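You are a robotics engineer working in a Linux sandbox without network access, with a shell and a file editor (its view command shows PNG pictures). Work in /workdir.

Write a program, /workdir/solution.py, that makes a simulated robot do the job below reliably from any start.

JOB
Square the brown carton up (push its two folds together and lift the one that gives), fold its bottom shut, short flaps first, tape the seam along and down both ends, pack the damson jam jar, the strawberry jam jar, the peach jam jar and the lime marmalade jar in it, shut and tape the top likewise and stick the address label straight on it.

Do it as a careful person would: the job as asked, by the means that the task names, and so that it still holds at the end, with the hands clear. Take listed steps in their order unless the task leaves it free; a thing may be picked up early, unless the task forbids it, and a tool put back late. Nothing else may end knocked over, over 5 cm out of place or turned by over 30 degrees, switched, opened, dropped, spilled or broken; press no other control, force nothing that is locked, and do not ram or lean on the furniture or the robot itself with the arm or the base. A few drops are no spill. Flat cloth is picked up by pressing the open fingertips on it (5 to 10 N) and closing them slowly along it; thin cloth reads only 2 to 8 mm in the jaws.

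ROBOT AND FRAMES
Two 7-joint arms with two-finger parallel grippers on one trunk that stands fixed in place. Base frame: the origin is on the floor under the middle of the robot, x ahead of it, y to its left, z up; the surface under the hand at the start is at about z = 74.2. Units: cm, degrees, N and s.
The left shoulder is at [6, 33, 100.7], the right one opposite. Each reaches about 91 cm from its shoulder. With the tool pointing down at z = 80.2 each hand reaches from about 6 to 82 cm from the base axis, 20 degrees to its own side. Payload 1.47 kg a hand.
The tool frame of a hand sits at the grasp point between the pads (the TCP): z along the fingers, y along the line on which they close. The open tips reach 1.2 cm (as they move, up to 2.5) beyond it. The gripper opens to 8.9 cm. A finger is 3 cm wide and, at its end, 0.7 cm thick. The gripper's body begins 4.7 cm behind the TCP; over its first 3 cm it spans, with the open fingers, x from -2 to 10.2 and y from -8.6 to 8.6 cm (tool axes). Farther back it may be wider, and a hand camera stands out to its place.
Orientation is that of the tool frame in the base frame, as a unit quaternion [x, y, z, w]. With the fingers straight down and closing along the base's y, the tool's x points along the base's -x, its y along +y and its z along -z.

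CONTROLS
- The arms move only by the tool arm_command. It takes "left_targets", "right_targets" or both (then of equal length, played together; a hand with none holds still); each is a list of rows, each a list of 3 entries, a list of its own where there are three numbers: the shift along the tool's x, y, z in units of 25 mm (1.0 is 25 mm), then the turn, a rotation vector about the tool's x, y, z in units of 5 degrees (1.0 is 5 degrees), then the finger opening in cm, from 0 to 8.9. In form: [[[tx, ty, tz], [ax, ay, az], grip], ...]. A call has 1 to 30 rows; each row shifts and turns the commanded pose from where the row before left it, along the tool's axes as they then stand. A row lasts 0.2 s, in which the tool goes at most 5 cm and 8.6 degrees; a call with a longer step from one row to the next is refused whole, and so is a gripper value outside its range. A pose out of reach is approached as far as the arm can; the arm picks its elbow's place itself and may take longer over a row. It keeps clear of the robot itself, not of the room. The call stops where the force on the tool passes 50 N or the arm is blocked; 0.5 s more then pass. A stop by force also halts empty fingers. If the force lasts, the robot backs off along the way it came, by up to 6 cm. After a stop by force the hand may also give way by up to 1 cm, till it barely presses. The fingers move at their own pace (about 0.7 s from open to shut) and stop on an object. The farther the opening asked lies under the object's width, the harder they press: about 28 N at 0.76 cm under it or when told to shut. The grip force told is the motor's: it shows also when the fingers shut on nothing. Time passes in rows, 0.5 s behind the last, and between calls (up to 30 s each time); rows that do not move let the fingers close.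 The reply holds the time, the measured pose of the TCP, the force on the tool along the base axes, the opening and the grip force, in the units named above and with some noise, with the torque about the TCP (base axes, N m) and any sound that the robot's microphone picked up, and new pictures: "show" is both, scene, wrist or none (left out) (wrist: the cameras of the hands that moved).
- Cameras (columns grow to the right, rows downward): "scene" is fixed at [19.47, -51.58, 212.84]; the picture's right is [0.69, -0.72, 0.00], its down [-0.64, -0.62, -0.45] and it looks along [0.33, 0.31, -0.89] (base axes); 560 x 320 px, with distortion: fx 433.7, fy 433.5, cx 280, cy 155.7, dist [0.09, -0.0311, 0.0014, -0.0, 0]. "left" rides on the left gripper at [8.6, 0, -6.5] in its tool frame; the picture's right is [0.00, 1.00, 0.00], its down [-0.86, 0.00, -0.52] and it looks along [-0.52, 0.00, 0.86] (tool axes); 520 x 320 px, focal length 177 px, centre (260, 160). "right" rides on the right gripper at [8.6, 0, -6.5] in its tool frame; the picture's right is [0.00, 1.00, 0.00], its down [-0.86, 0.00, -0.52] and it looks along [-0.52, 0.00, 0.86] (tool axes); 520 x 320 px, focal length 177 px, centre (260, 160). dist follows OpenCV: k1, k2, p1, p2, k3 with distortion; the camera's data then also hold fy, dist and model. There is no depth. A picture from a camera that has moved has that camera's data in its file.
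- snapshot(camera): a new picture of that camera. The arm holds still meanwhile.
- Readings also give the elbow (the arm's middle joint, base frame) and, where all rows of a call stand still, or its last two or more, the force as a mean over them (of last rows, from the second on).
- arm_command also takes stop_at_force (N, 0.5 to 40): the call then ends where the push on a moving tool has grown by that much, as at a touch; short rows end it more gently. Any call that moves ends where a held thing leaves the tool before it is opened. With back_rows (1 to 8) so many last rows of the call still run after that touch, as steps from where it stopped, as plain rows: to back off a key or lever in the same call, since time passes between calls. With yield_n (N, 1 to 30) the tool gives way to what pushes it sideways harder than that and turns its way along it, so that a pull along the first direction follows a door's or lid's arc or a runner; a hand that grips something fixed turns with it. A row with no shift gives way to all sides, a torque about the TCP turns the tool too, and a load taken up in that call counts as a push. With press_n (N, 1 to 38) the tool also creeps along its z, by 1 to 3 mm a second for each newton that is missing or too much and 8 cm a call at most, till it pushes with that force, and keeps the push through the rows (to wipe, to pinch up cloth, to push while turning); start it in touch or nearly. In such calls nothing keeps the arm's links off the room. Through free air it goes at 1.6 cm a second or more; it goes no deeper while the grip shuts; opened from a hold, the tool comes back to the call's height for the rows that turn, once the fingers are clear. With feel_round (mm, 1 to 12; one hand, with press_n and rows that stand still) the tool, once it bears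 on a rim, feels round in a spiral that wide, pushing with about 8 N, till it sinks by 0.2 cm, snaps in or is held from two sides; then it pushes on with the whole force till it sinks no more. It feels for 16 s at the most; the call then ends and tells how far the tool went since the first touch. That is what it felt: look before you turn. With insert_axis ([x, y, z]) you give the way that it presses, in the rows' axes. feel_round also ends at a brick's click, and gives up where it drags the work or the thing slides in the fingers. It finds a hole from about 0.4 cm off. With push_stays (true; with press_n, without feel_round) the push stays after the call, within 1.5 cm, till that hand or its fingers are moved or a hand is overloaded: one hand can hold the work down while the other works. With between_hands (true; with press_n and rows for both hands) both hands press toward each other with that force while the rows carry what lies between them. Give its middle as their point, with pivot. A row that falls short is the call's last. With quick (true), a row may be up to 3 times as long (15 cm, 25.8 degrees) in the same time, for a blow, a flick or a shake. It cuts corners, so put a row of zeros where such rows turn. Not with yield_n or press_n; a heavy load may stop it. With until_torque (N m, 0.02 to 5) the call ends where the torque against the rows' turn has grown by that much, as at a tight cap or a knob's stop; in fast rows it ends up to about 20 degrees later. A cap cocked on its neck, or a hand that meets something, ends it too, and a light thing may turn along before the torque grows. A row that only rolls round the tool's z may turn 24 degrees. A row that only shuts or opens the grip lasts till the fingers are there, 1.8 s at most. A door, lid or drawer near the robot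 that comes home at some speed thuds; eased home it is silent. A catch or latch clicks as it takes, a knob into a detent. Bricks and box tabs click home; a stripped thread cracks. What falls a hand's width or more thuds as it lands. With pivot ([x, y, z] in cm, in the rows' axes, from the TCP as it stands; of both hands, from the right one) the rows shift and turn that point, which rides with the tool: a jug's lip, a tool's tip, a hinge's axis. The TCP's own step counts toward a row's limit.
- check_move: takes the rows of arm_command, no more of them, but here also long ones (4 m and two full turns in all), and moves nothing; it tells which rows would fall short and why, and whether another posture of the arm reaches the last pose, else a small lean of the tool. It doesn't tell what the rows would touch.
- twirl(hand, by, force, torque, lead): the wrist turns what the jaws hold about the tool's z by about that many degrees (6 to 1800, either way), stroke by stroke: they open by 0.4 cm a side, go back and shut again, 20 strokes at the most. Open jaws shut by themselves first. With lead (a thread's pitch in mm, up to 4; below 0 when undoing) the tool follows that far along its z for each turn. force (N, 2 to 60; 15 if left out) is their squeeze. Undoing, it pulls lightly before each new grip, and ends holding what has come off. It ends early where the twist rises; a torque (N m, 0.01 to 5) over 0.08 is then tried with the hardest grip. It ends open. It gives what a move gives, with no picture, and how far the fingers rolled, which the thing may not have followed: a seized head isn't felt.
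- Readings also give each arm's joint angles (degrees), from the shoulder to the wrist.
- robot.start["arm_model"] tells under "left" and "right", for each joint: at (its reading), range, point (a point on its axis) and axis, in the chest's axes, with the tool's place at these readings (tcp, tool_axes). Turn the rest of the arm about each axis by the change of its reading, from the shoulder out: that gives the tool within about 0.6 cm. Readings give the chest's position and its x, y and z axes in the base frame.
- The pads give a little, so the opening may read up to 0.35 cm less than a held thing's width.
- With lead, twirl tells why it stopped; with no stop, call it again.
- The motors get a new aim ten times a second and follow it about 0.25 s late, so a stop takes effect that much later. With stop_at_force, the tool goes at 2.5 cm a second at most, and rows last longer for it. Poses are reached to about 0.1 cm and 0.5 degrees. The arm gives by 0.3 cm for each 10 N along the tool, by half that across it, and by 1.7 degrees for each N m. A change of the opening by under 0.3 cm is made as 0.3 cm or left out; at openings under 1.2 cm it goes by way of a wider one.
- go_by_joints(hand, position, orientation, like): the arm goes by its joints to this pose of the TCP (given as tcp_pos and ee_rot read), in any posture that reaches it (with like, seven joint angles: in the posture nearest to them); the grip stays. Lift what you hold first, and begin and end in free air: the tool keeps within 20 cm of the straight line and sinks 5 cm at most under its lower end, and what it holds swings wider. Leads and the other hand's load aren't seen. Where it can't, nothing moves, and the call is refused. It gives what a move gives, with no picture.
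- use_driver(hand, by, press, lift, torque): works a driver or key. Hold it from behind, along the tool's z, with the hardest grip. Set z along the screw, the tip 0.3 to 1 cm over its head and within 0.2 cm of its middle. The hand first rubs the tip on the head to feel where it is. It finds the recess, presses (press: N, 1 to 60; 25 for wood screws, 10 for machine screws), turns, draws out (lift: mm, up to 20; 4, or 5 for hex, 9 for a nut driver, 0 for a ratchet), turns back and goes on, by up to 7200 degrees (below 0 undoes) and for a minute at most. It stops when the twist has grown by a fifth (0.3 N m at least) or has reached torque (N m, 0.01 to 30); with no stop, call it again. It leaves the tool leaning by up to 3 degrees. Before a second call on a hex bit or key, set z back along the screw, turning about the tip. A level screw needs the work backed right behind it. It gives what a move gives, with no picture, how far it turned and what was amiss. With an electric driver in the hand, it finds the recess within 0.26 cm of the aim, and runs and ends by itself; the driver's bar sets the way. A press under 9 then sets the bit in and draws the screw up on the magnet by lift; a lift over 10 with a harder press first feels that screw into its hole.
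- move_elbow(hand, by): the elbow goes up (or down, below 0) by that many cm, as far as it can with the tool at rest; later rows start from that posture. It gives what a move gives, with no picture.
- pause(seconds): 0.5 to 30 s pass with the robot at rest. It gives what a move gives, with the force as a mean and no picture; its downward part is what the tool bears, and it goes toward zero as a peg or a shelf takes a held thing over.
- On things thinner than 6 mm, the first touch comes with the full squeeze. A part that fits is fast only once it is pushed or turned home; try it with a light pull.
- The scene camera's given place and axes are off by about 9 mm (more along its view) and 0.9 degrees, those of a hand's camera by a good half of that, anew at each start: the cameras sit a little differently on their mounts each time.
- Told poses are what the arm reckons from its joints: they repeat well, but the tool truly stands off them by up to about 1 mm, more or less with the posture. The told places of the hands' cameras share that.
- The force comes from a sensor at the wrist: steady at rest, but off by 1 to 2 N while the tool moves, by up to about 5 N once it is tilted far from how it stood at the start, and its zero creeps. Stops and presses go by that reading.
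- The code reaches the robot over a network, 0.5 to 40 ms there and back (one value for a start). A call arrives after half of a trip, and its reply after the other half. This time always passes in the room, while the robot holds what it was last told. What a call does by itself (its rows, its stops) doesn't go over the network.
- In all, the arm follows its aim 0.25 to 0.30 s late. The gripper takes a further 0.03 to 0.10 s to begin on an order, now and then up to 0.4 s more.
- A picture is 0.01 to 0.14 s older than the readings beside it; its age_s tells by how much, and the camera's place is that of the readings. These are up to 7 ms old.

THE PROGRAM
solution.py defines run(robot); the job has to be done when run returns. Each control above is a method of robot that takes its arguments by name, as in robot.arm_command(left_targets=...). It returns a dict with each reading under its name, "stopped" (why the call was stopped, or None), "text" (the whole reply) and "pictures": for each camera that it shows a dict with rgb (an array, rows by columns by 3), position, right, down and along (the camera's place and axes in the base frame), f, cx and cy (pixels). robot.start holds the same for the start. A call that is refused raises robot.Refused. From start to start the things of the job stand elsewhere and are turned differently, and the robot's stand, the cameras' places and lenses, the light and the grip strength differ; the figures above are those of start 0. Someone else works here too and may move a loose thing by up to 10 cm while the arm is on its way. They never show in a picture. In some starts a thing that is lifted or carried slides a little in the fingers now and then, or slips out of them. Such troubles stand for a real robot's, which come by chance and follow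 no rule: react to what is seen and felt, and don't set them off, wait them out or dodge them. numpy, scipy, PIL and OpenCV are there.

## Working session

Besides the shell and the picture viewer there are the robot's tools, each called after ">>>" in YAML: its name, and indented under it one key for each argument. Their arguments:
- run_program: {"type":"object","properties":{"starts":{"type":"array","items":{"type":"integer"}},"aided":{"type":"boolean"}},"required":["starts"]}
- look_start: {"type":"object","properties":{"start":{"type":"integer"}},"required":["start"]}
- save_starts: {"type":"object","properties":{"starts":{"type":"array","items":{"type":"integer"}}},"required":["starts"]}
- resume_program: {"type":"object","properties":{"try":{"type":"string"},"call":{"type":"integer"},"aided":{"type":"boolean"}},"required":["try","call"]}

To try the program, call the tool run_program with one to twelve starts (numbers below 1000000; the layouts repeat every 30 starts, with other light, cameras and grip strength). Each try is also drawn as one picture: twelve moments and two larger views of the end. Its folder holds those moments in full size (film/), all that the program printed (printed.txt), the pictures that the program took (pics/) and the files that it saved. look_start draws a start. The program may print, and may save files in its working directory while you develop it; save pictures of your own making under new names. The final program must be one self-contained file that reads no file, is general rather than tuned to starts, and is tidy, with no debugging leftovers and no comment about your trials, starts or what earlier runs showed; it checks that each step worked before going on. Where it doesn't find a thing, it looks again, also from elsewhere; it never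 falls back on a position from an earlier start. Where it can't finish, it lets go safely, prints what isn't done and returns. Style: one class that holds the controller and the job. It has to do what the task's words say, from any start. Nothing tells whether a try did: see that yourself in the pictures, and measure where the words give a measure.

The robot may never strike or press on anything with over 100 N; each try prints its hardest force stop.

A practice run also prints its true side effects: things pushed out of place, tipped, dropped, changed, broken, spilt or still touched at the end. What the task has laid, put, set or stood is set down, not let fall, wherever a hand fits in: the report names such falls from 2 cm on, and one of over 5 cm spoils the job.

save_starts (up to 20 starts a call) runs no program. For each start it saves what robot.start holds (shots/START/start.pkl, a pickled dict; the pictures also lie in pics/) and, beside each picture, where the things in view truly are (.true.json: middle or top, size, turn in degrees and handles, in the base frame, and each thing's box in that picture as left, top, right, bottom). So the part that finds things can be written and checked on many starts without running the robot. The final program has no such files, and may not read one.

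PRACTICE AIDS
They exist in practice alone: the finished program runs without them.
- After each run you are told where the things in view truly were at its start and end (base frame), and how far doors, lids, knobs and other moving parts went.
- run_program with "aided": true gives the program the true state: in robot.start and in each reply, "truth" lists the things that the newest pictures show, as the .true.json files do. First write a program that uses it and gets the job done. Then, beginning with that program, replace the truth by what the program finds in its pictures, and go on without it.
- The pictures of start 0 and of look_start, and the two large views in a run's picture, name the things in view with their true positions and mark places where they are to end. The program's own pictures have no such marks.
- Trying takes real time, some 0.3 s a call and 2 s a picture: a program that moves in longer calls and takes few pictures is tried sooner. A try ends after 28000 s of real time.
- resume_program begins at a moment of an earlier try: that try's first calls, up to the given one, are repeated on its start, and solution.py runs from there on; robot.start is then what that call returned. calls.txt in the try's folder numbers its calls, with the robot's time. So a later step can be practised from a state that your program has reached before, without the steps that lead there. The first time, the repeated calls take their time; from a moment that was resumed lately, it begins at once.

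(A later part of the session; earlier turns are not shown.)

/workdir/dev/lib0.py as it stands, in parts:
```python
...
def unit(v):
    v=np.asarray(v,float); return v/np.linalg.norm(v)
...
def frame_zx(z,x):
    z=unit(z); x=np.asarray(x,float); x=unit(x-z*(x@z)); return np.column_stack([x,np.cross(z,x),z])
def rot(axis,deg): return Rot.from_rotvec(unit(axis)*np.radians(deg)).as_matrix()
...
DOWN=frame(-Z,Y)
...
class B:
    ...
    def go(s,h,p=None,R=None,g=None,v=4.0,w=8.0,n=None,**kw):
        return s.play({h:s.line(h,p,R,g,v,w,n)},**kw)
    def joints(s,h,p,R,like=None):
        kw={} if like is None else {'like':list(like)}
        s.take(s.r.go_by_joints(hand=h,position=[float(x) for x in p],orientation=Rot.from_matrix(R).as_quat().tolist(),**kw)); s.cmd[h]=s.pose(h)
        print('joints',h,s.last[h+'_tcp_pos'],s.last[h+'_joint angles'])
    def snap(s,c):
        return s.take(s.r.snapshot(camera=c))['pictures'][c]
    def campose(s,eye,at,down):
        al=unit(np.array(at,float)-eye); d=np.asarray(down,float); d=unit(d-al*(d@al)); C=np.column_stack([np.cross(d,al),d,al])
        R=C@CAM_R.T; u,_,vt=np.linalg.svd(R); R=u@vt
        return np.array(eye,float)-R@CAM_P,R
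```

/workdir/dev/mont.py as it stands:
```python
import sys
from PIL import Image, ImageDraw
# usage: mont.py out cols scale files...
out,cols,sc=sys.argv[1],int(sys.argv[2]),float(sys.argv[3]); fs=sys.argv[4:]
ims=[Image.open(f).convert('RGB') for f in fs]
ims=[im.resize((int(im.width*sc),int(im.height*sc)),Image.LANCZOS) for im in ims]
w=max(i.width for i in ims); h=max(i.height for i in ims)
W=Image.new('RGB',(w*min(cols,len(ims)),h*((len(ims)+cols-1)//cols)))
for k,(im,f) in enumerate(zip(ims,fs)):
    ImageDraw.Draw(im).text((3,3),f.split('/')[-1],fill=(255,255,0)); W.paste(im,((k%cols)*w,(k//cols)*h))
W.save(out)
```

View /workdir/v/a.png

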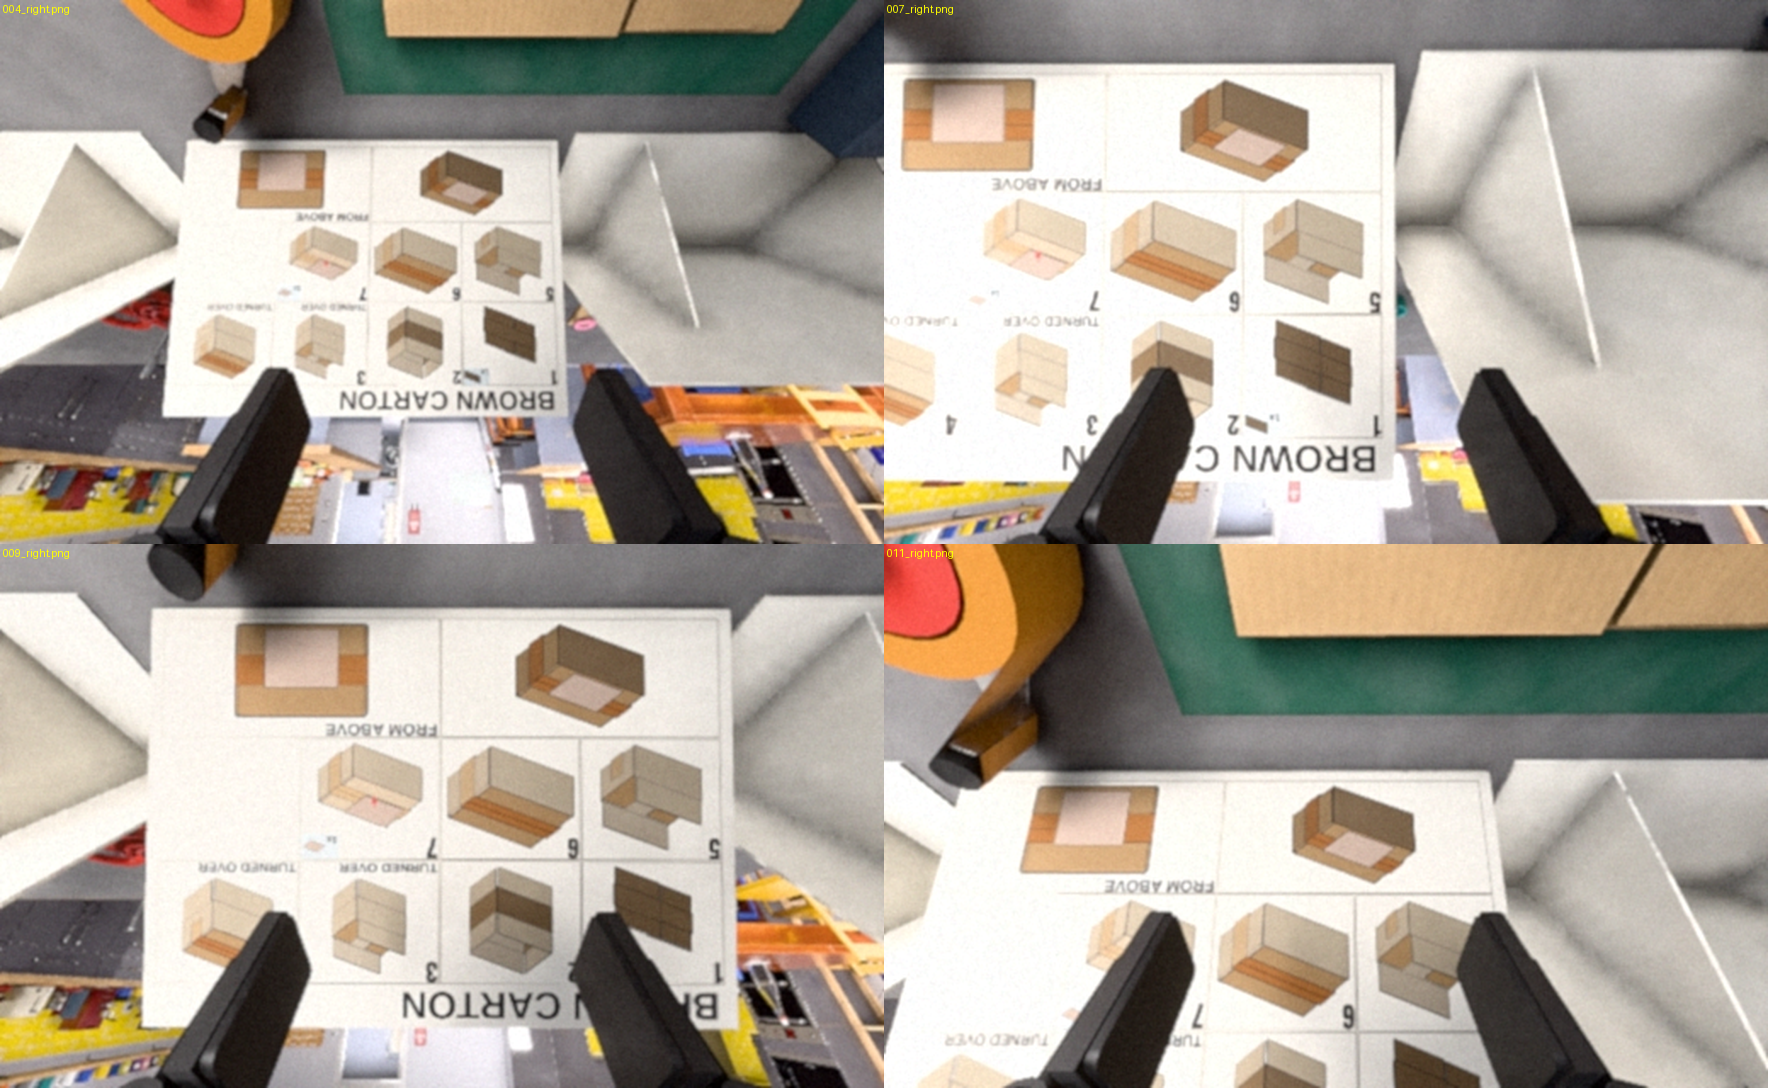

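View /workdir/v/b.png

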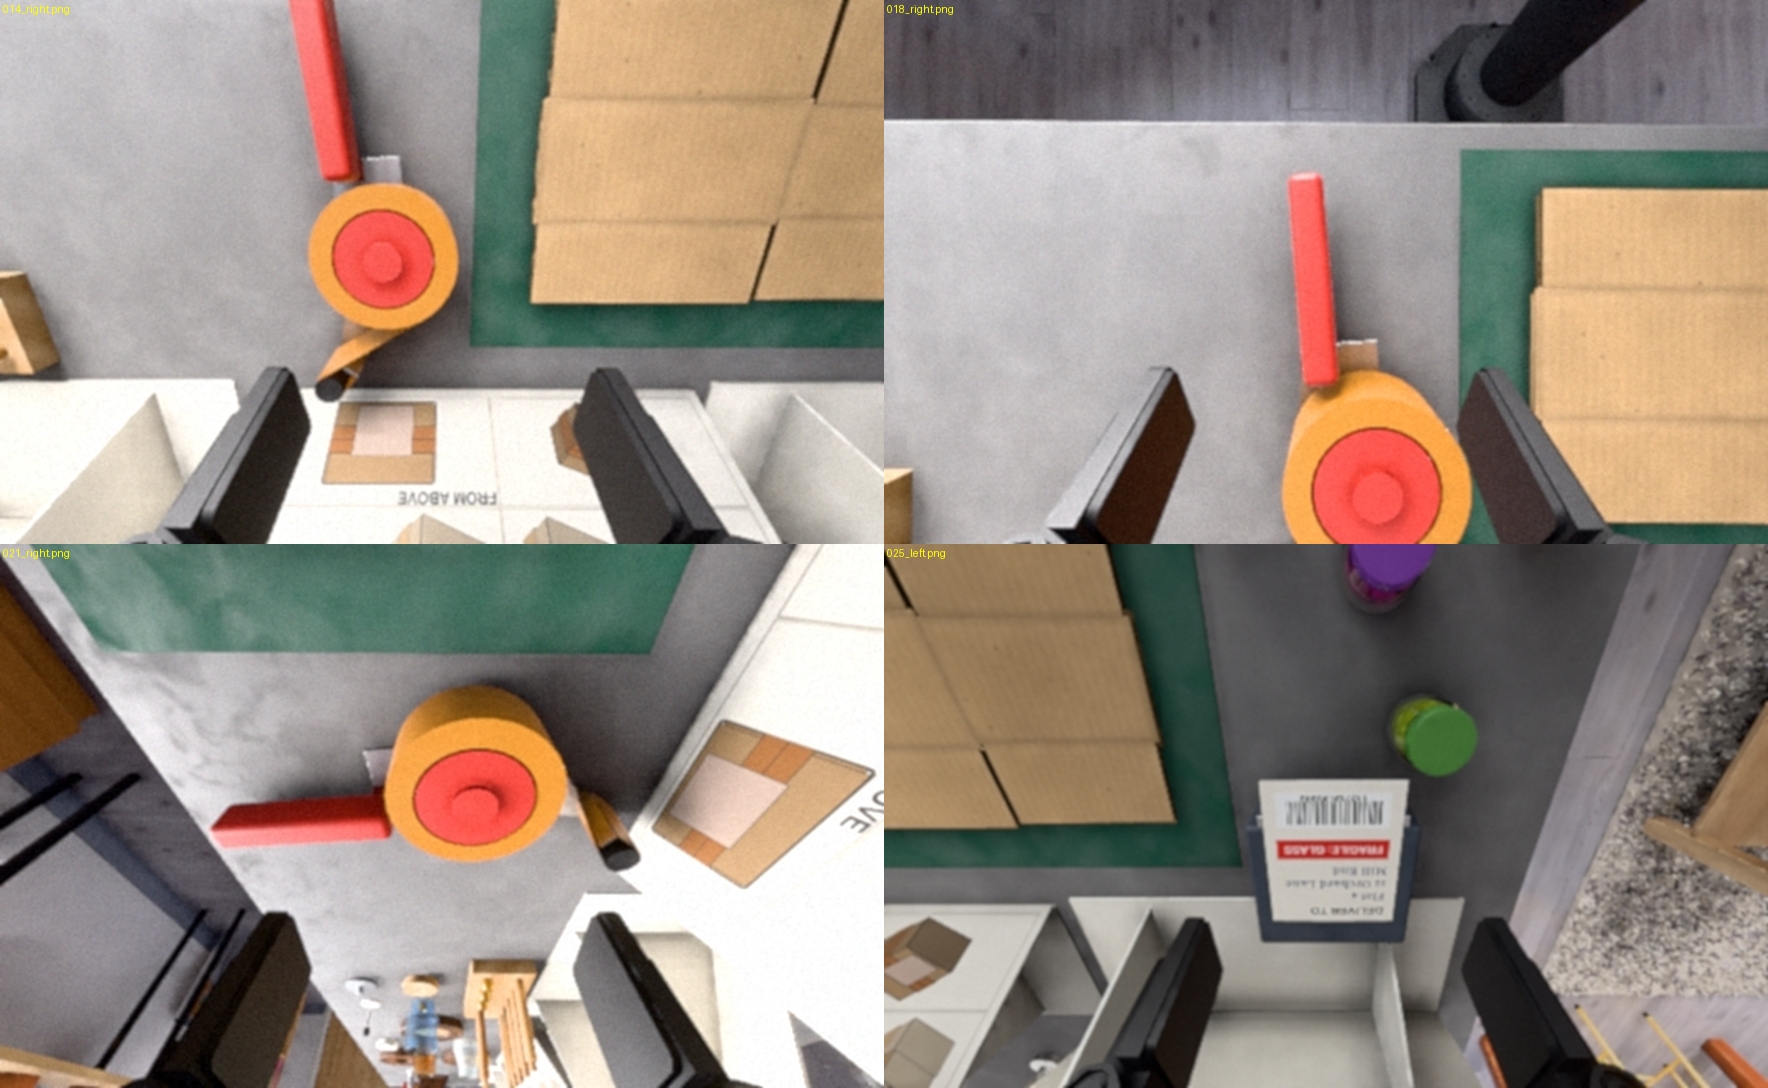

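```bash
cd /workdir; cat > dev/kin.py <<'EOF'
class Arm:
    def __init__(s,model,chest_p,chest_R):
        s.q0=np.radians(model['at']); s.lo,s.hi=np.radians(model['range']).T
        s.pt=np.array(model['point'])@chest_R+chest_p
        s.ax=np.array([unit(a) for a in model['axis']])@chest_R
        s.p=np.array(model['tcp'])@chest_R+chest_p; s.R=(np.array(model['tool_axes'])@chest_R).T
        u,_,vt=np.linalg.svd(s.R); s.R=u@vt
    def fk(s,q):
        R=np.eye(3); t=np.zeros(3); P=[];A=[]
        for i in range(7):
            P.append(R@s.pt[i]+t); A.append(R@s.ax[i])
            Q=cv2.Rodrigues(s.ax[i]*(q[i]-s.q0[i]))[0]
            t=t+R@(s.pt[i]-Q@s.pt[i]); R=R@Q
        return R@s.p+t,R@s.R,np.array(P),np.array(A)
    def ik(s,p,R,q,iters=60,center=0.0):
        q=np.array(q,float); mid=(s.lo+s.hi)/2; half=(s.hi-s.lo)/2
        for it in range(iters):
            pp,RR,P,A=s.fk(q)
            e=np.r_[(p-pp)/30,cv2.Rodrigues(R@RR.T)[0].ravel()]
            err=np.linalg.norm(e)
            if err<1e-3 and (center==0 or it>iters//2): break
            J=np.vstack([np.cross(A,pp-P).T/30,A.T])
            Ji=J.T@np.linalg.inv(J@J.T+1e-3*np.eye(6))
            dq=Ji@e
            if center: dq+=(np.eye(7)-Ji@J)@(-center*((q-mid)/half)**5)
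            m=np.abs(dq).max(); q=np.clip(q+dq*min(1,0.4/max(m,1e-9)),s.lo,s.hi)
        return q,err
EOF
cat > dev/e2.py <<'EOF'
def run(robot):
    b=B(robot)
    def look(h,eye,at,down):
        p,R=b.campose(np.array(eye,float),at,down); rep=b.go(h,p,R); b.snap(h); return rep
    Rg=rot(Z,5)@DOWN
    b.joints('right',[55,-50.9,95],Rg,like=[-30,10,10,80,0,70,-160])
    b.snap('right')
    b.go('right',[55,-50.9,82],Rg,g=6)
    b.go('right',[55,-50.9,77],Rg,g=6,v=1.5); b.snap('right')
    b.go('right',g=0); b.snap('right')
    b.go('right',[55,-50.9,100],v=2); b.snap('right')
    print(robot.pause(seconds=1)['text'])
    b.go('right',[50,-25,105],rot(Z,90)@DOWN)
    # tool z toward +y, gun hanging down
    Rv=frame_zx(Y,Z)
    b.go('right',[50,-15,118],Rv)
    b.go('left',[45,30,115])
    look('left',[50,15,104],[50,-15,104],[1,0,0])
    look('left',[50,3,98],[50,-15,98],[1,0,0])
    look('left',[40,0,94],[50,-15,96],[1,0,0])
    b.snap('scene')
EOF
cat dev/lib0.py dev/e2.py > solution.py
```

```text
(no output)
```

>>> run_program:
  starts: [0]
  aided: true

```text
start 0: the program ran to its end; ended at 26 s after 20 calls; force stops 0; side effects: jp gun is still touched; picture: runs/005_start0/film.png
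truly, at the start (base frame, cm): brown carton middle [60.0, -11.0, 74.4], turned -90.0 degrees; damson jam jar middle [53.1, 16.0, 77.1], turned -117.0 degrees; brown carton inside top [56.0, -11.0, 81.5], turned -90.0 degrees; strawberry jam jar middle [47.0, 5.7, 77.2], turned 133.0 degrees; peach jam jar middle [49.5, 25.4, 77.1], turned 138.0 degrees; lime marmalade jar middle [63.3, 19.9, 77.1], turned 174.0 degrees; address label middle [71.0, 13.0, 81.5], turned -90.0 degrees; brown carton left bottom flap middle [52.3, -8.0, 75.0], turned to 0.0 degrees (shut 90.0, open 0.0); brown carton front bottom flap middle [51.9, -11.0, 74.4], turned to 0.0 degrees (shut 90.0, open 0.0); brown carton back bottom flap middle [51.9, -25.0, 75.3], turned to 0.0 degrees (shut 90.0, open 0.0); brown carton left wall middle [60.0, -8.0, 75.0], turned to 2.0 degrees (shut 90.0, open 0.0); brown carton back wall middle [60.0, -25.0, 75.3], turned to 178.0 degrees (shut 90.0, open 0.0); brown carton left top flap middle [67.7, -8.0, 75.0], turned to 0.0 degrees (shut 90.0, open 0.0); brown carton front top flap middle [68.1, -11.0, 74.4], turned to 0.0 degrees (shut 90.0, open 0.0); brown carton back top flap middle [68.1, -25.0, 75.3], turned to 0.0 degrees (shut 90.0, open 0.0)
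truly, at the end (base frame, cm): brown carton inside top [56.0, -11.0, 81.5], turned -90.0 degrees; strawberry jam jar middle [47.0, 5.7, 77.2], turned 133.0 degrees; lime marmalade jar middle [63.3, 19.9, 77.1], turned 174.0 degrees; address label middle [71.0, 13.0, 81.5], turned -90.0 degrees; red tape gun middle [51.7, -12.7, 109.3], turned 91.0 degrees; brown carton left bottom flap middle [52.3, -8.0, 75.0], turned to 0.0 degrees (shut 90.0, open 0.0); brown carton front bottom flap middle [51.9, -11.0, 74.4], turned to 0.0 degrees (shut 90.0, open 0.0); brown carton left wall middle [60.0, -8.0, 75.0], turned to 2.0 degrees (shut 90.0, open 0.0); brown carton left top flap middle [67.7, -8.0, 75.0], turned to 0.0 degrees (shut 90.0, open 0.0); brown carton back bottom flap middle [51.9, -25.0, 75.3], turned to 0.0 degrees (shut 90.0, open 0.0); brown carton front top flap middle [68.1, -11.0, 74.4], turned to 0.0 degrees (shut 90.0, open 0.0); brown carton back wall middle [60.0, -25.0, 75.3], turned to 178.0 degrees (shut 90.0, open 0.0); brown carton back top flap middle [68.1, -25.0, 75.3], turned to 0.0 degrees (shut 90.0, open 0.0); label feeder middle [73.6, 13.0, 77.7], turned -90.0 degrees
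truly, parts that move: brown carton left bottom flap turns from 90 (shut) to 0 (open) degrees: 0 at the start, 0 to 0 on the way, 0 at the end; brown carton front bottom flap turns from 90 (shut) to 0 (open) degrees: 0 at the start, 0 to 0 on the way, 0 at the end; brown carton back bottom flap turns from 90 (shut) to 0 (open) degrees: 0 at the start, 0 to 0 on the way, 0 at the end; brown carton left wall turns from 90 (shut) to 0 (open) degrees: 2 at the start, 2 to 2 on the way, 2 at the end; brown carton back wall turns from 90 (shut) to 0 (open) degrees: 178 at the start, 178 to 178 on the way, 178 at the end; brown carton left top flap turns from 90 (shut) to 0 (open) degrees: 0 at the start, 0 to 0 on the way, 0 at the end; brown carton front top flap turns from 90 (shut) to 0 (open) degrees: 0 at the start, 0 to 0 on the way, 0 at the end; brown carton back top flap turns from 90 (shut) to 0 (open) degrees: 0 at the start, 0 to 0 on the way, 0 at the end
joints right [55.02, -50.96, 95.05] [-86.3, 42.4, 85.3, 103.5, -43.5, 77.0, -175.4]
right want [ 55.  -50.9  82. ] at [55.02, -50.87, 81.92] dR 0.2 F [0.2, -0.4, -0.1] w 6.0 ff 0.0 J [-80.6, 49.2, 71.4, 111.8, -54.5, 62.2, -169.7] 
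right want [ 55.  -50.9  77. ] at [54.98, -50.8, 76.95] dR 0.3 F [0.1, 0.0, 0.2] w 6.0 ff 0.0 J [-77.6, 53.6, 66.0, 112.2, -60.2, 58.2, -167.0] 
right want [ 55.  -50.9  77. ] at [54.96, -50.83, 76.96] dR 0.3 F [0.8, -0.3, 0.4] w 2.2 ff 28.1 J [-77.7, 53.6, 66.1, 112.2, -60.2, 58.2, -167.1] 
right want [ 55.  -50.9 100. ] at [54.95, -50.84, 100.03] dR 0.5 F [0.2, 0.1, -3.8] w 2.2 ff 28.4 J [-86.3, 42.9, 90.7, 97.8, -43.4, 85.2, -175.3] 
clock: 12.4
left_tcp_pos: [39.83, 23.6, 107.85]
left_ee_rot: [0.001, 1.0, -0.001, 0.001]
left_contact_force: [0.0, 0.1, 0.0]
left_mean force: [-0.03, 0.13, -0.02]
left_torque: [-0.03, 0.0, 0.0]
left_gripper_width: 8.88
left_finger_force: 0.1
left_joint angles: [36.0, -26.0, -16.0, 122.5, -6.9, 82.5, -157.6]
left_elbow: [0.11, 39.11, 129.19]
right_tcp_pos: [54.9, -50.82, 99.99]
right_ee_rot: [-0.044, 0.999, -0.002, 0.001]
right_contact_force: [-0.2, -0.2, -3.7]
right_mean force: [-0.11, -0.12, -3.88]
right_torque: [-0.09, 0.39, -0.01]
right_gripper_width: 2.2
right_finger_force: 28.1
right_joint angles: [-86.9, 43.0, 91.2, 98.4, -43.4, 84.6, -175.3]
right_elbow: [12.29, -52.6, 122.19]
chest position: [0.02, -0.01, 100.69]
chest axes: [[1.0, 0.0, -0.0001], [0.0, 1.0, 0.0001], [0.0001, -0.0001, 1.0]]
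right want [ 50. -25. 105.] at [53.02, -40.83, 101.88] dR 52.2 F [0.0, -0.2, -4.2] w 2.2 ff 27.8 J [-54.0, 99.0, 140.2, 101.4, -91.1, 140.8, -175.3] 
right want [ 50. -15. 118.] at [49.97, -15.01, 118.03] dR 0.4 F [1.1, 0.2, -2.8] w 2.2 ff 28.4 J [-72.4, 99.9, 114.3, 126.1, -22.9, 43.6, -52.2] 
left want [ 45.  30. 115.] at [44.98, 29.98, 115.05] dR 0.0 F [-0.1, 0.0, 0.2] w 8.88 ff 0.1 J [34.1, -16.5, -23.9, 102.0, -6.4, 93.0, -169.4] 
left want [ 54.     4.99 104.  ] at [54.13, 5.02, 103.97] dR 0.3 F [0.0, -0.9, 1.3] w 8.88 ff 0.1 J [136.9, -90.4, -85.7, 88.9, -1.7, 75.3, -175.3] 
left want [54.   -7.01 98.  ] at [54.08, -6.96, 97.93] dR 0.1 F [-0.7, 0.3, 1.2] w 8.88 ff 0.0 J [153.0, -99.8, -84.4, 82.2, -12.3, 66.8, -175.3] 
left want [48.86 -6.09 94.81] at [48.85, -6.04, 94.74] dR 0.3 F [-0.4, -0.9, 1.0] w 8.88 ff 0.1 J [129.4, -111.2, -98.2, 130.6, -23.5, 7.3, -176.4]
```

```bash
cd /workdir; P=runs/005_start0/pics; ls $P/*.png | xargs -n1 basename | tr '\n' ' '; F=($(ls $P/*.png | tail -n +4)); python3 dev/mont.py v/a.png 2 1.7 ${F[1]} ${F[3]} ${F[4]} ${F[5]} ${F[6]} ${F[7]}
```

```text
000_left.png 000_right.png 000_scene.png 002_right.png 006_right.png 008_right.png 011_right.png 018_left.png 021_left.png 023_left.png 024_scene.png 
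```

View /workdir/v/a.png

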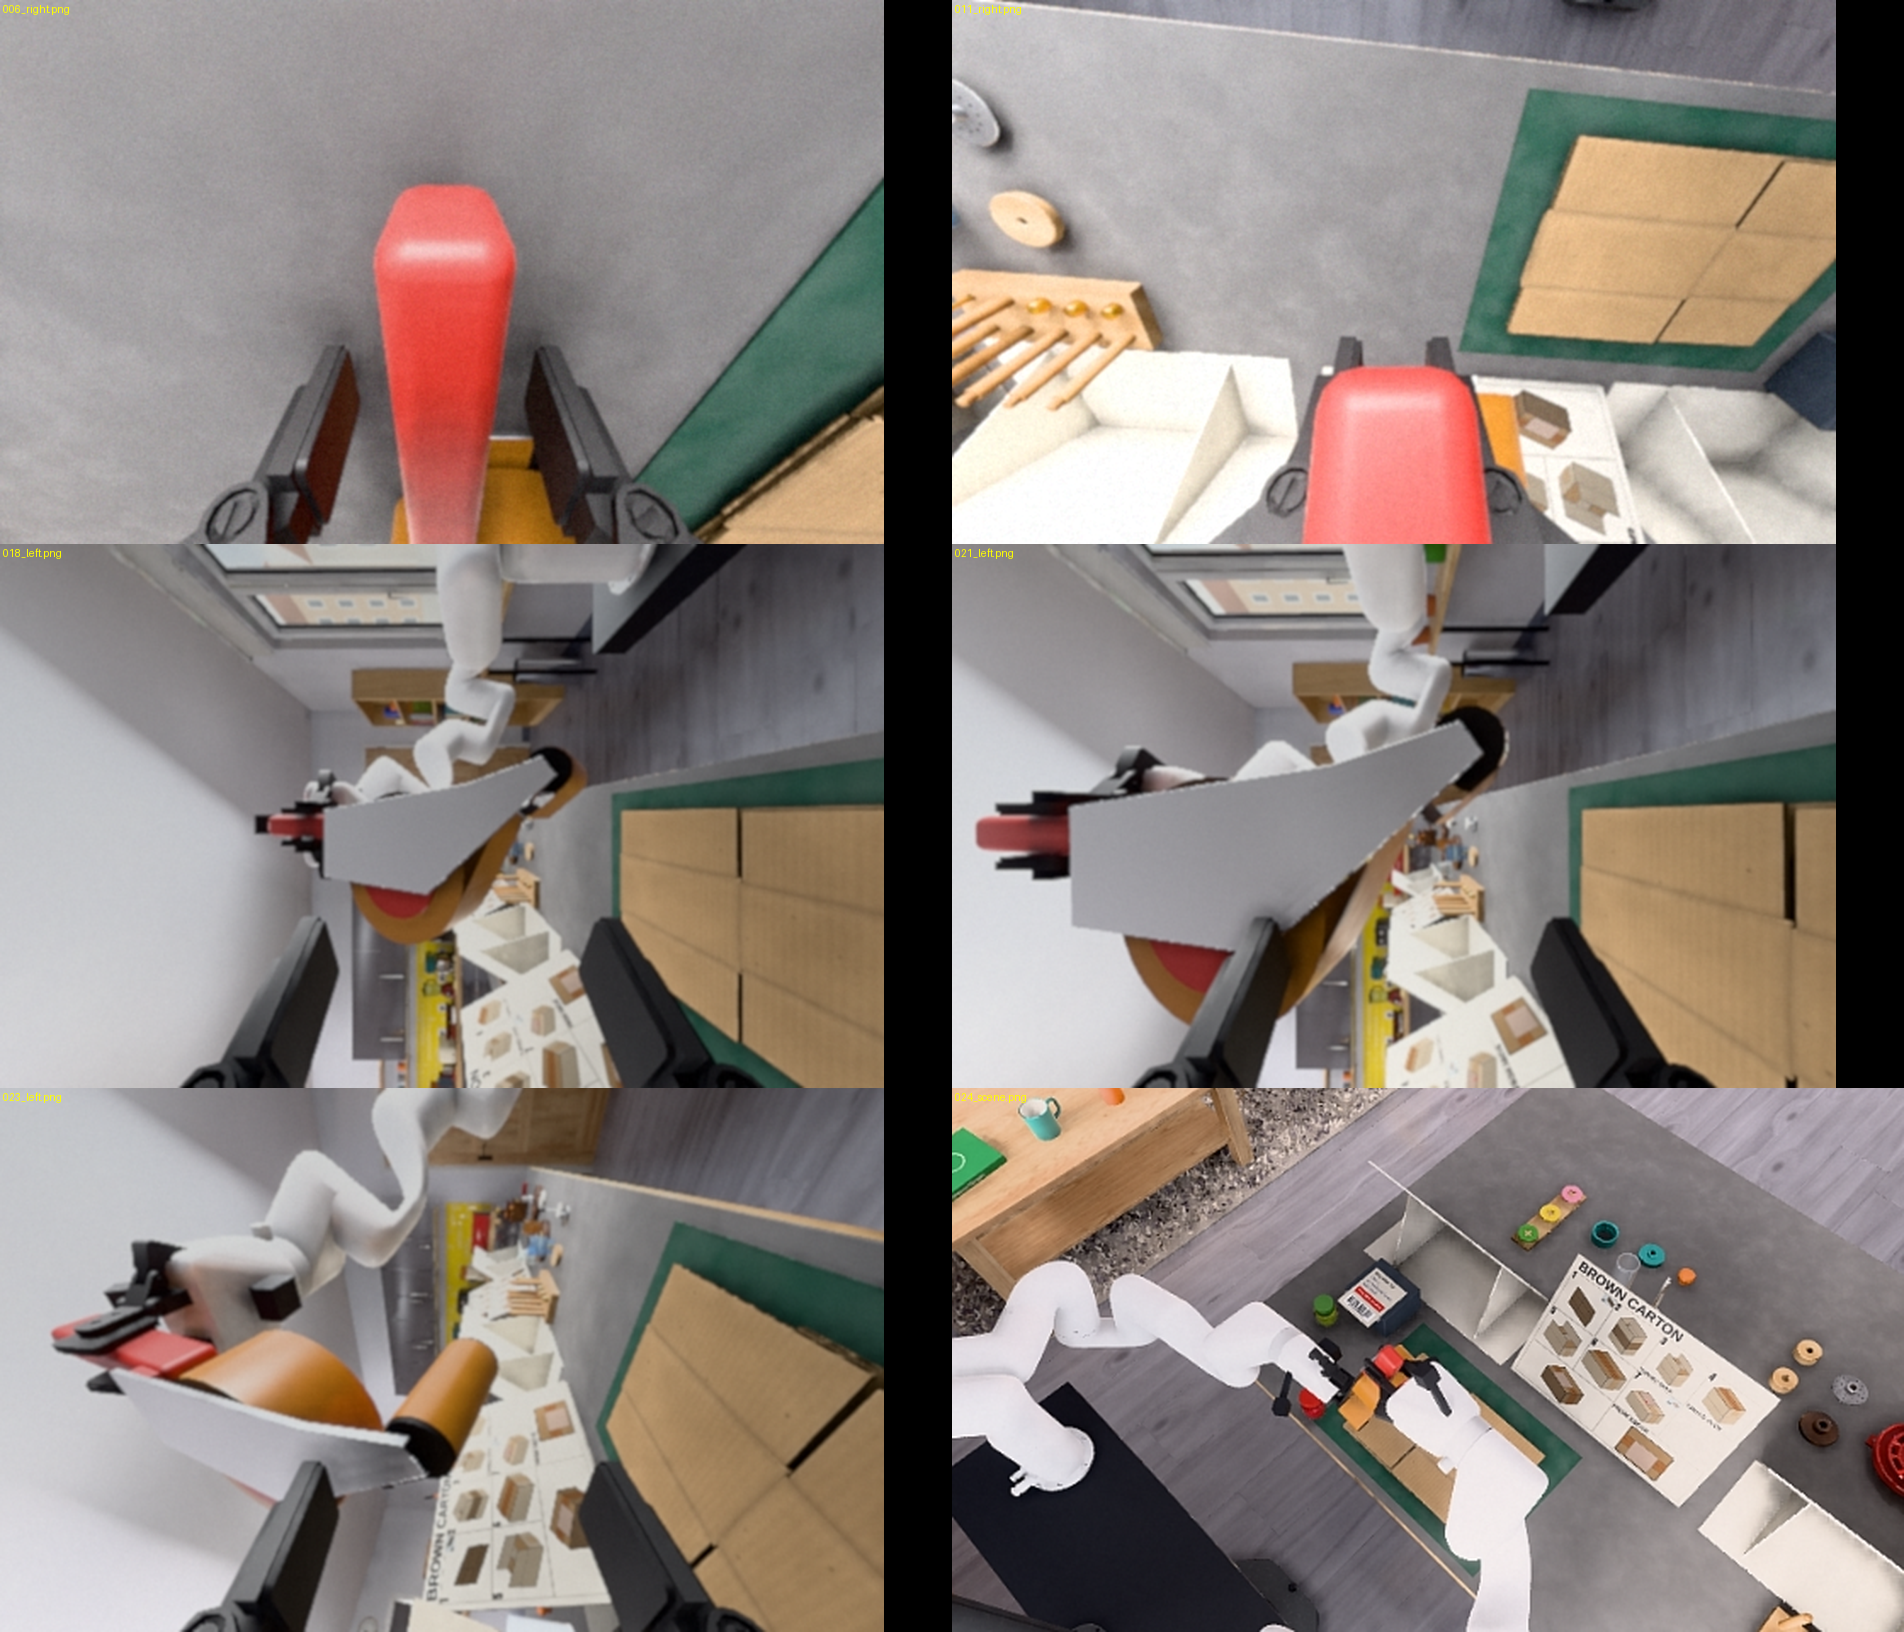

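```bash
cd /workdir; cat > dev/off.py <<'EOF'
exec(open('/workdir/dev/lib0.py').read()); exec(open('/workdir/dev/kin.py').read())
st=pickle.load(open('/workdir/shots/0/start.pkl','rb'))
A={h:Arm(st['arm_model'][h],np.array(st['chest position']),np.array(st['chest axes'])) for h in('left','right')}
np.set_printoptions(precision=1,suppress=True,linewidth=200)
def sols(h,p,R,n=40,seed=0):
    a=A[h]; rng=np.random.default_rng(seed); out=[]
    for k in range(n):
        q=a.lo+(a.hi-a.lo)*rng.uniform(0.15,0.85,7)
        q,e=a.ik(np.array(p,float),R,q,80,center=0.3)
        if e<3e-3:
            m=np.degrees(np.minimum(q-a.lo,a.hi-q).min())
            if not any(np.abs(q-o[1]).max()<0.5 for o in out): out.append((m,q))
    out.sort(key=lambda o:-o[0]); return out
def show(h,p,R,k=4):
    for m,q in sols(h,p,R)[:k]: print(h,p,'margin %.0f'%m,np.degrees(q),'elbow',A[h].fk(q)[2][3],'wrist',A[h].fk(q)[2][4])
EOF
python3 -c "
exec(open('dev/off.py').read())
for h in A:
    p,R,P,Ax=A[h].fk(np.zeros(7)); print(h,p,R.ravel()); print(P)
show('right',[60,-50,77],rot(Z,185)@DOWN)
show('right',[60,-50,77],rot(Z,5)@DOWN)
show('right',[57,-15,105],frame_zx(X,Z))
show('right',[57,-15,105],frame_zx(X,-Z))
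show('right',[57,-15,105],frame_zx(Y,Z))
show('right',[57,-15,105],frame_zx(Y,-Z))
"
```

```text
left [ -4.1  33.  188.9] [-1. -0. -0.  0. -1. -0. -0. -0.  1.]
[[  6.   33.  100.7]
 [  6.   33.  100.7]
 [  6.   33.  130. ]
 [ 11.3  33.  130. ]
 [  3.5  33.  164.2]
 [  3.5  33.  164.2]
 [ -4.1  33.  173.9]]
right [ -4.1 -33.  188.9] [-1.  0.  0. -0. -1.  0.  0.  0.  1.]
[[  6.  -33.  100.7]
 [  6.  -33.  100.7]
 [  6.  -33.  130. ]
 [ 11.3 -33.  130. ]
 [  3.5 -33.  164.2]
 [  3.5 -33.  164.2]
 [ -4.1 -33.  173.9]]
right [60, -50, 77] margin 76 [-11.2  33.7  -6.9 105.1   5.8  41.6 -26.3] elbow [ 26.1 -37.6 122.2] wrist [ 52.9 -47.2 101.7]
right [60, -50, 77] margin 73 [ 22.6  45.4 -47.  102.7  42.   51.1 -48.8] elbow [ 29.1 -27.5 118.7] wrist [ 54.5 -44.7 101.7]
right [60, -50, 77] margin 57 [-69.9  61.5  67.3 100.5 -63.3  65.2  13.8] elbow [ 19.8 -56.4 112.9] wrist [ 52.8 -52.5 101.7]
right [60, -50, 77] margin 54 [ 109.7  -62.4 -111.7  100.4  -64.3   66.    14.2] elbow [ 19.7 -56.7 112.5] wrist [ 52.8 -52.5 101.7]
right [60, -50, 77] margin 45 [ 38.5  72.6 -77.5  99.6  74.4  75.3 117.9] elbow [ 31.3 -19.4 108.4] wrist [ 55.9 -43.6 101.7]
right [60, -50, 77] margin 37 [ 13.   39.5 -34.5 103.8  30.   46.2 138.2] elbow [ 28.1 -31.  120.6] wrist [ 53.9 -45.4 101.7]
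right [60, -50, 77] margin 34 [-140.9  -75.7   99.9   99.4   77.3   78.1  117.3] elbow [ 31.5 -19.  107. ] wrist [ 55.9 -43.6 101.7]
right [60, -50, 77] margin 17 [-33.   76.6  56.4  44.4 124.  -77.8  -1.5] elbow [ 32.9 -45.2 104.7] wrist [ 67.6 -49.5 101.7]
right [57, -15, 105] margin 32 [-75.2 -51.1 100.4 149.4  25.7 -50.2  37.1] elbow [  5.   -9.1 118.4] wrist [ 32.3 -19.6  98.9]
right [57, -15, 105] margin 31 [ 84.   25.4 -51.4 145.1  37.6 -63.8   4.9] elbow [ 11.7 -18.  125.7] wrist [ 32.3 -15.6  97.4]
right [57, -15, 105] margin 31 [  92.   -21.   -60.7  146.3 -144.2   62.4  140.1] elbow [ 10.9 -41.  129. ] wrist [ 32.3 -19.9 110.8]
right [57, -15, 105] margin 30 [107.3  67.2 -88.7 151.2  11.  -45.7  60.8] elbow [  3.   -5.6 111.9] wrist [ 32.3 -21.6 101.3]
right [57, -15, 105] margin 34 [  -0.2  -10.7   28.7  143.6 -141.4   48.6  -22.1] elbow [  5.1 -30.5 130.3] wrist [ 32.3 -17.9 112.1]
right [57, -15, 105] margin 33 [  34.7   -9.6   -5.5  144.4 -141.7   52.2  -26.9] elbow [  6.5 -33.3 130.5] wrist [ 32.3 -18.4 111.8]
right [57, -15, 105] margin 32 [  76.6  -14.3  -46.2  145.4 -142.8   57.8  -34. ] elbow [  8.8 -37.5 130. ] wrist [ 32.3 -19.3 111.3]
right [57, -15, 105] margin 30 [ -72.6  -70.7   89.4  151.5    7.2  -45.2 -113.7] elbow [  2.7  -5.1 110.4] wrist [ 32.3 -22.  101.9]
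right [57, -15, 105] margin 53 [ -65.4   42.4   71.6  113.4   57.5   65.6 -122.4] elbow [ 19.3 -50.  121.2] wrist [ 50.6 -39.7 109.1]
right [57, -15, 105] margin 49 [ 108.5  -66.6  -93.   116.2   31.2   49.4 -106.7] elbow [ 19.5 -56.9 112.1] wrist [ 49.7 -39.7 107.2]
right [57, -15, 105] margin 44 [ -22.6   20.3   16.3  111.4   81.    91.9 -130.7] elbow [ 20.3 -37.4 126.4] wrist [ 51.2 -39.7 110. ]
right [57, -15, 105] margin 44 [  19.3   22.5  -32.1  111.2   91.8  105.8 -131.4] elbow [ 21.4 -30.6 126.1] wrist [ 51.3 -39.7 110. ]
right [57, -15, 105] margin 70 [  4.5  20.2 -14.8 111.2  87.6 100.4  48.6] elbow [ 20.9 -33.2 126.4] wrist [ 51.3 -39.7 110. ]
right [57, -15, 105] margin 68 [-60.3  35.1  63.3 112.7  64.3  72.1  54.5] elbow [ 19.4 -47.  123.3] wrist [ 50.8 -39.7 109.4]
right [57, -15, 105] margin 59 [ 40.8  32.9 -59.9 111.5 102.6 118.9  50.1] elbow [ 22.7 -24.6 123.9] wrist [ 51.2 -39.7 109.9]
right [57, -15, 105] margin 57 [109.5 -58.6 -96.9 115.3  40.8  53.9  67.1] elbow [ 19.4 -55.1 115.4] wrist [ 50.  -39.7 108. ]
```

```bash
cd /workdir; cat > dev/e2.py <<'EOF'
def run(robot):
    b=B(robot)
    def look(h,eye,at,down):
        p,R=b.campose(np.array(eye,float),at,down); rep=b.go(h,p,R); b.snap(h); return rep
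    Rg=rot(Z,185)@DOWN
    b.joints('right',[55,-50.9,100],Rg,like=[-11,33,-7,105,5,41,-26])
    look('right',[76,-51,97],[76,-51,74],[-1,0,0])
    look('right',[77,-51,92],[77,-51,74],[-1,0,0])
    b.go('right',[60.3,-50.4,90],Rg,g=6); b.snap('right')
    b.go('right',[60.3,-50.4,77],Rg,g=6,v=1.5); b.snap('right')
    b.go('right',g=0); b.snap('right')
    b.go('right',[60.3,-50.4,100],v=2); b.snap('right')
    r=robot.pause(seconds=1); print(r['right_mean force'],r['right_torque'])
    b.go('right',[55,-35,112],v=3)
    Rv=frame_zx(Y,-Z)
    b.go('right',[50,-15,118],Rv); b.snap('right')
    p,R=b.campose(np.array([50,15,104.]),[50,-15,104],[0,0,1])
    b.joints('left',p,R); b.snap('left')
    look('left',[50,3,101],[50,-15,101],[0,0,1])
    look('left',[42,-2,96],[50,-15,101],[0,0,1])
    look('left',[58,-2,96],[50,-15,101],[0,0,1])
    look('left',[50,15,104],[50,-15,104],[0,0,1])
    b.go('right',[50,-15,104],frame_zx(-Z,Y)); 
    b.snap('left')
    look('left',[50,20,112],[50,2,104],[0,0,1])
    b.snap('scene')
EOF
cat dev/lib0.py dev/e2.py > solution.py
```

```text
(no output)
```

>>> run_program:
  starts: [0]

```text
start 0: the program ran to its end; ended at 40 s after 32 calls; force stops 0; side effects: jp gun is still touched; picture: runs/006_start0/film.png
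truly, at the start (base frame, cm): brown carton middle [60.0, -11.0, 74.4], turned -90.0 degrees; damson jam jar middle [53.1, 16.0, 77.1], turned -117.0 degrees; brown carton inside top [56.0, -11.0, 81.5], turned -90.0 degrees; strawberry jam jar middle [47.0, 5.7, 77.2], turned 133.0 degrees; peach jam jar middle [49.5, 25.4, 77.1], turned 138.0 degrees; lime marmalade jar middle [63.3, 19.9, 77.1], turned 174.0 degrees; address label middle [71.0, 13.0, 81.5], turned -90.0 degrees; brown carton left bottom flap middle [52.3, -8.0, 75.0], turned to 0.0 degrees (shut 90.0, open 0.0); brown carton front bottom flap middle [51.9, -11.0, 74.4], turned to 0.0 degrees (shut 90.0, open 0.0); brown carton back bottom flap middle [51.9, -25.0, 75.3], turned to 0.0 degrees (shut 90.0, open 0.0); brown carton left wall middle [60.0, -8.0, 75.0], turned to 2.0 degrees (shut 90.0, open 0.0); brown carton back wall middle [60.0, -25.0, 75.3], turned to 178.0 degrees (shut 90.0, open 0.0); brown carton left top flap middle [67.7, -8.0, 75.0], turned to 0.0 degrees (shut 90.0, open 0.0); brown carton front top flap middle [68.1, -11.0, 74.4], turned to 0.0 degrees (shut 90.0, open 0.0); brown carton back top flap middle [68.1, -25.0, 75.3], turned to 0.0 degrees (shut 90.0, open 0.0)
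truly, at the end (base frame, cm): brown carton middle [60.0, -11.0, 74.4], turned -90.0 degrees; damson jam jar middle [53.1, 16.0, 77.1], turned -117.0 degrees; brown carton inside top [56.0, -11.0, 81.5], turned -90.0 degrees; strawberry jam jar middle [47.0, 5.7, 77.2], turned 133.0 degrees; peach jam jar middle [49.5, 25.4, 77.1], turned 138.0 degrees; lime marmalade jar middle [63.3, 19.9, 77.1], turned 174.0 degrees; address label middle [71.0, 13.0, 81.5], turned -90.0 degrees; red tape gun middle [47.2, -14.1, 107.5], turned 138.0 degrees; brown carton left bottom flap middle [52.3, -8.0, 75.0], turned to 0.0 degrees (shut 90.0, open 0.0); brown carton front bottom flap middle [51.9, -11.0, 74.4], turned to 0.0 degrees (shut 90.0, open 0.0); brown carton back bottom flap middle [51.9, -25.0, 75.3], turned to 0.0 degrees (shut 90.0, open 0.0); brown carton left wall middle [60.0, -8.0, 75.0], turned to 2.0 degrees (shut 90.0, open 0.0); brown carton back wall middle [60.0, -25.0, 75.3], turned to 178.0 degrees (shut 90.0, open 0.0); brown carton left top flap middle [67.7, -8.0, 75.0], turned to 0.0 degrees (shut 90.0, open 0.0); brown carton front top flap middle [68.1, -11.0, 74.4], turned to 0.0 degrees (shut 90.0, open 0.0); brown carton back top flap middle [68.1, -25.0, 75.3], turned to 0.0 degrees (shut 90.0, open 0.0)
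truly, parts that move: brown carton left bottom flap turns from 90 (shut) to 0 (open) degrees: 0 at the start, 0 to 0 on the way, 0 at the end; brown carton front bottom flap turns from 90 (shut) to 0 (open) degrees: 0 at the start, 0 to 0 on the way, 0 at the end; brown carton back bottom flap turns from 90 (shut) to 0 (open) degrees: 0 at the start, 0 to 0 on the way, 0 at the end; brown carton left wall turns from 90 (shut) to 0 (open) degrees: 2 at the start, 2 to 2 on the way, 2 at the end; brown carton back wall turns from 90 (shut) to 0 (open) degrees: 178 at the start, 178 to 178 on the way, 178 at the end; brown carton left top flap turns from 90 (shut) to 0 (open) degrees: 0 at the start, 0 to 0 on the way, 0 at the end; brown carton front top flap turns from 90 (shut) to 0 (open) degrees: 0 at the start, 0 to 0 on the way, 0 at the end; brown carton back top flap turns from 90 (shut) to 0 (open) degrees: 0 at the start, 0 to 0 on the way, 0 at the end
joints right [55.03, -50.92, 100.0] [-15.6, 8.8, -4.8, 100.8, 0.7, 70.3, -25.3]
right want [ 72.   -51.    86.99] at [71.96, -50.8, 86.95] dR 0.2 F [0.4, -0.2, -0.7] w 8.88 ff 0.0 J [-21.8, 31.4, 7.0, 102.8, 17.5, 17.0, -32.4] 
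right want [ 73.   -51.    81.99] at [73.01, -50.86, 82.0] dR 0.1 F [0.6, -0.4, 0.0] w 8.88 ff 0.0 J [-22.2, 38.6, 8.3, 100.3, 18.0, 12.1, -33.8] 
right want [ 60.3 -50.4  90. ] at [60.2, -50.28, 89.97] dR 0.6 F [-0.3, -0.6, 0.1] w 6.0 ff 0.1 J [-14.5, 22.2, -3.8, 99.3, 1.9, 58.3, -24.5] 
right want [ 60.3 -50.4  77. ] at [60.29, -50.32, 77.05] dR 0.6 F [0.6, -0.3, 0.6] w 6.0 ff 0.1 J [-14.9, 33.9, -3.1, 104.3, 2.8, 41.6, -25.1] 
right want [ 60.3 -50.4  77. ] at [60.26, -50.32, 77.0] dR 0.5 F [0.9, -0.6, 0.2] w 2.2 ff 28.2 J [-14.9, 33.9, -3.2, 104.4, 2.9, 41.6, -25.0] 
right want [ 60.3 -50.4 100. ] at [60.21, -50.35, 100.07] dR 0.6 F [0.0, -0.2, -4.1] w 2.2 ff 27.8 J [-14.4, 18.7, -3.9, 87.4, 1.1, 74.2, -24.0] 
[0.01, -0.27, -4.32] [-0.07, 0.22, 0.01]
right want [ 55. -35. 112.] at [54.84, -35.02, 112.05] dR 0.4 F [-0.1, -0.4, -4.4] w 2.2 ff 27.9 J [-4.7, 3.3, 2.4, 87.8, -0.1, 89.0, -7.7] 
right want [ 50. -15. 118.] at [49.75, -14.98, 118.09] dR 0.5 F [1.4, 0.1, -3.4] w 2.2 ff 27.8 J [-12.0, -3.0, 1.6, 120.3, 85.7, 99.6, 62.3] 
joints left [50.03, 5.03, 107.98] [16.3, -3.8, -3.8, 119.1, 64.7, 66.9, 73.2]
left want [ 50.    -7.01 105.  ] at [50.0, -7.0, 105.07] dR 0.2 F [-0.4, -0.6, 0.7] w 8.88 ff 0.0 J [24.0, 5.5, 4.6, 113.7, 71.2, 52.3, 75.4] 
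left want [ 46.33  -9.04 102.92] at [46.28, -8.96, 103.01] dR 0.3 F [0.1, -0.7, 0.3] w 8.88 ff 0.0 J [30.5, -3.0, 13.0, 130.9, 147.6, 28.3, 26.6] 
left want [ 53.67  -9.04 102.92] at [53.66, -9.01, 102.98] dR 0.2 F [-0.6, -0.7, 0.8] w 8.88 ff 0.0 J [16.6, 40.6, 3.8, 74.8, 70.8, 94.3, 62.7] 
left want [ 50.     4.99 108.  ] at [50.05, 4.96, 108.02] dR 0.4 F [-0.2, -0.4, 0.6] w 8.88 ff 0.1 J [15.4, -3.6, -3.1, 119.0, 65.3, 67.3, 73.1] 
right want [ 50. -15. 104.] at [49.81, -14.94, 110.08] dR 77.8 F [1.2, -0.5, -4.2] w 2.2 ff 27.6 J [-48.0, -59.0, 49.9, 141.4, 87.5, 56.3, 175.0] 
left want [ 50.     9.23 111.59] at [50.05, 9.21, 111.56] dR 0.5 F [-0.4, -0.2, 0.1] w 8.88 ff 0.0 J [14.6, -5.2, -0.8, 106.3, 35.9, 73.2, 95.0]
```

```bash
cd /workdir; P=runs/006_start0/pics; F=($(ls $P/*.png | tail -n +4)); echo ${#F[@]}; python3 dev/mont.py v/a.png 2 1.7 ${F[0]} ${F[1]} ${F[7]} ${F[8]} ${F[9]} ${F[10]}
```

```text
15
```

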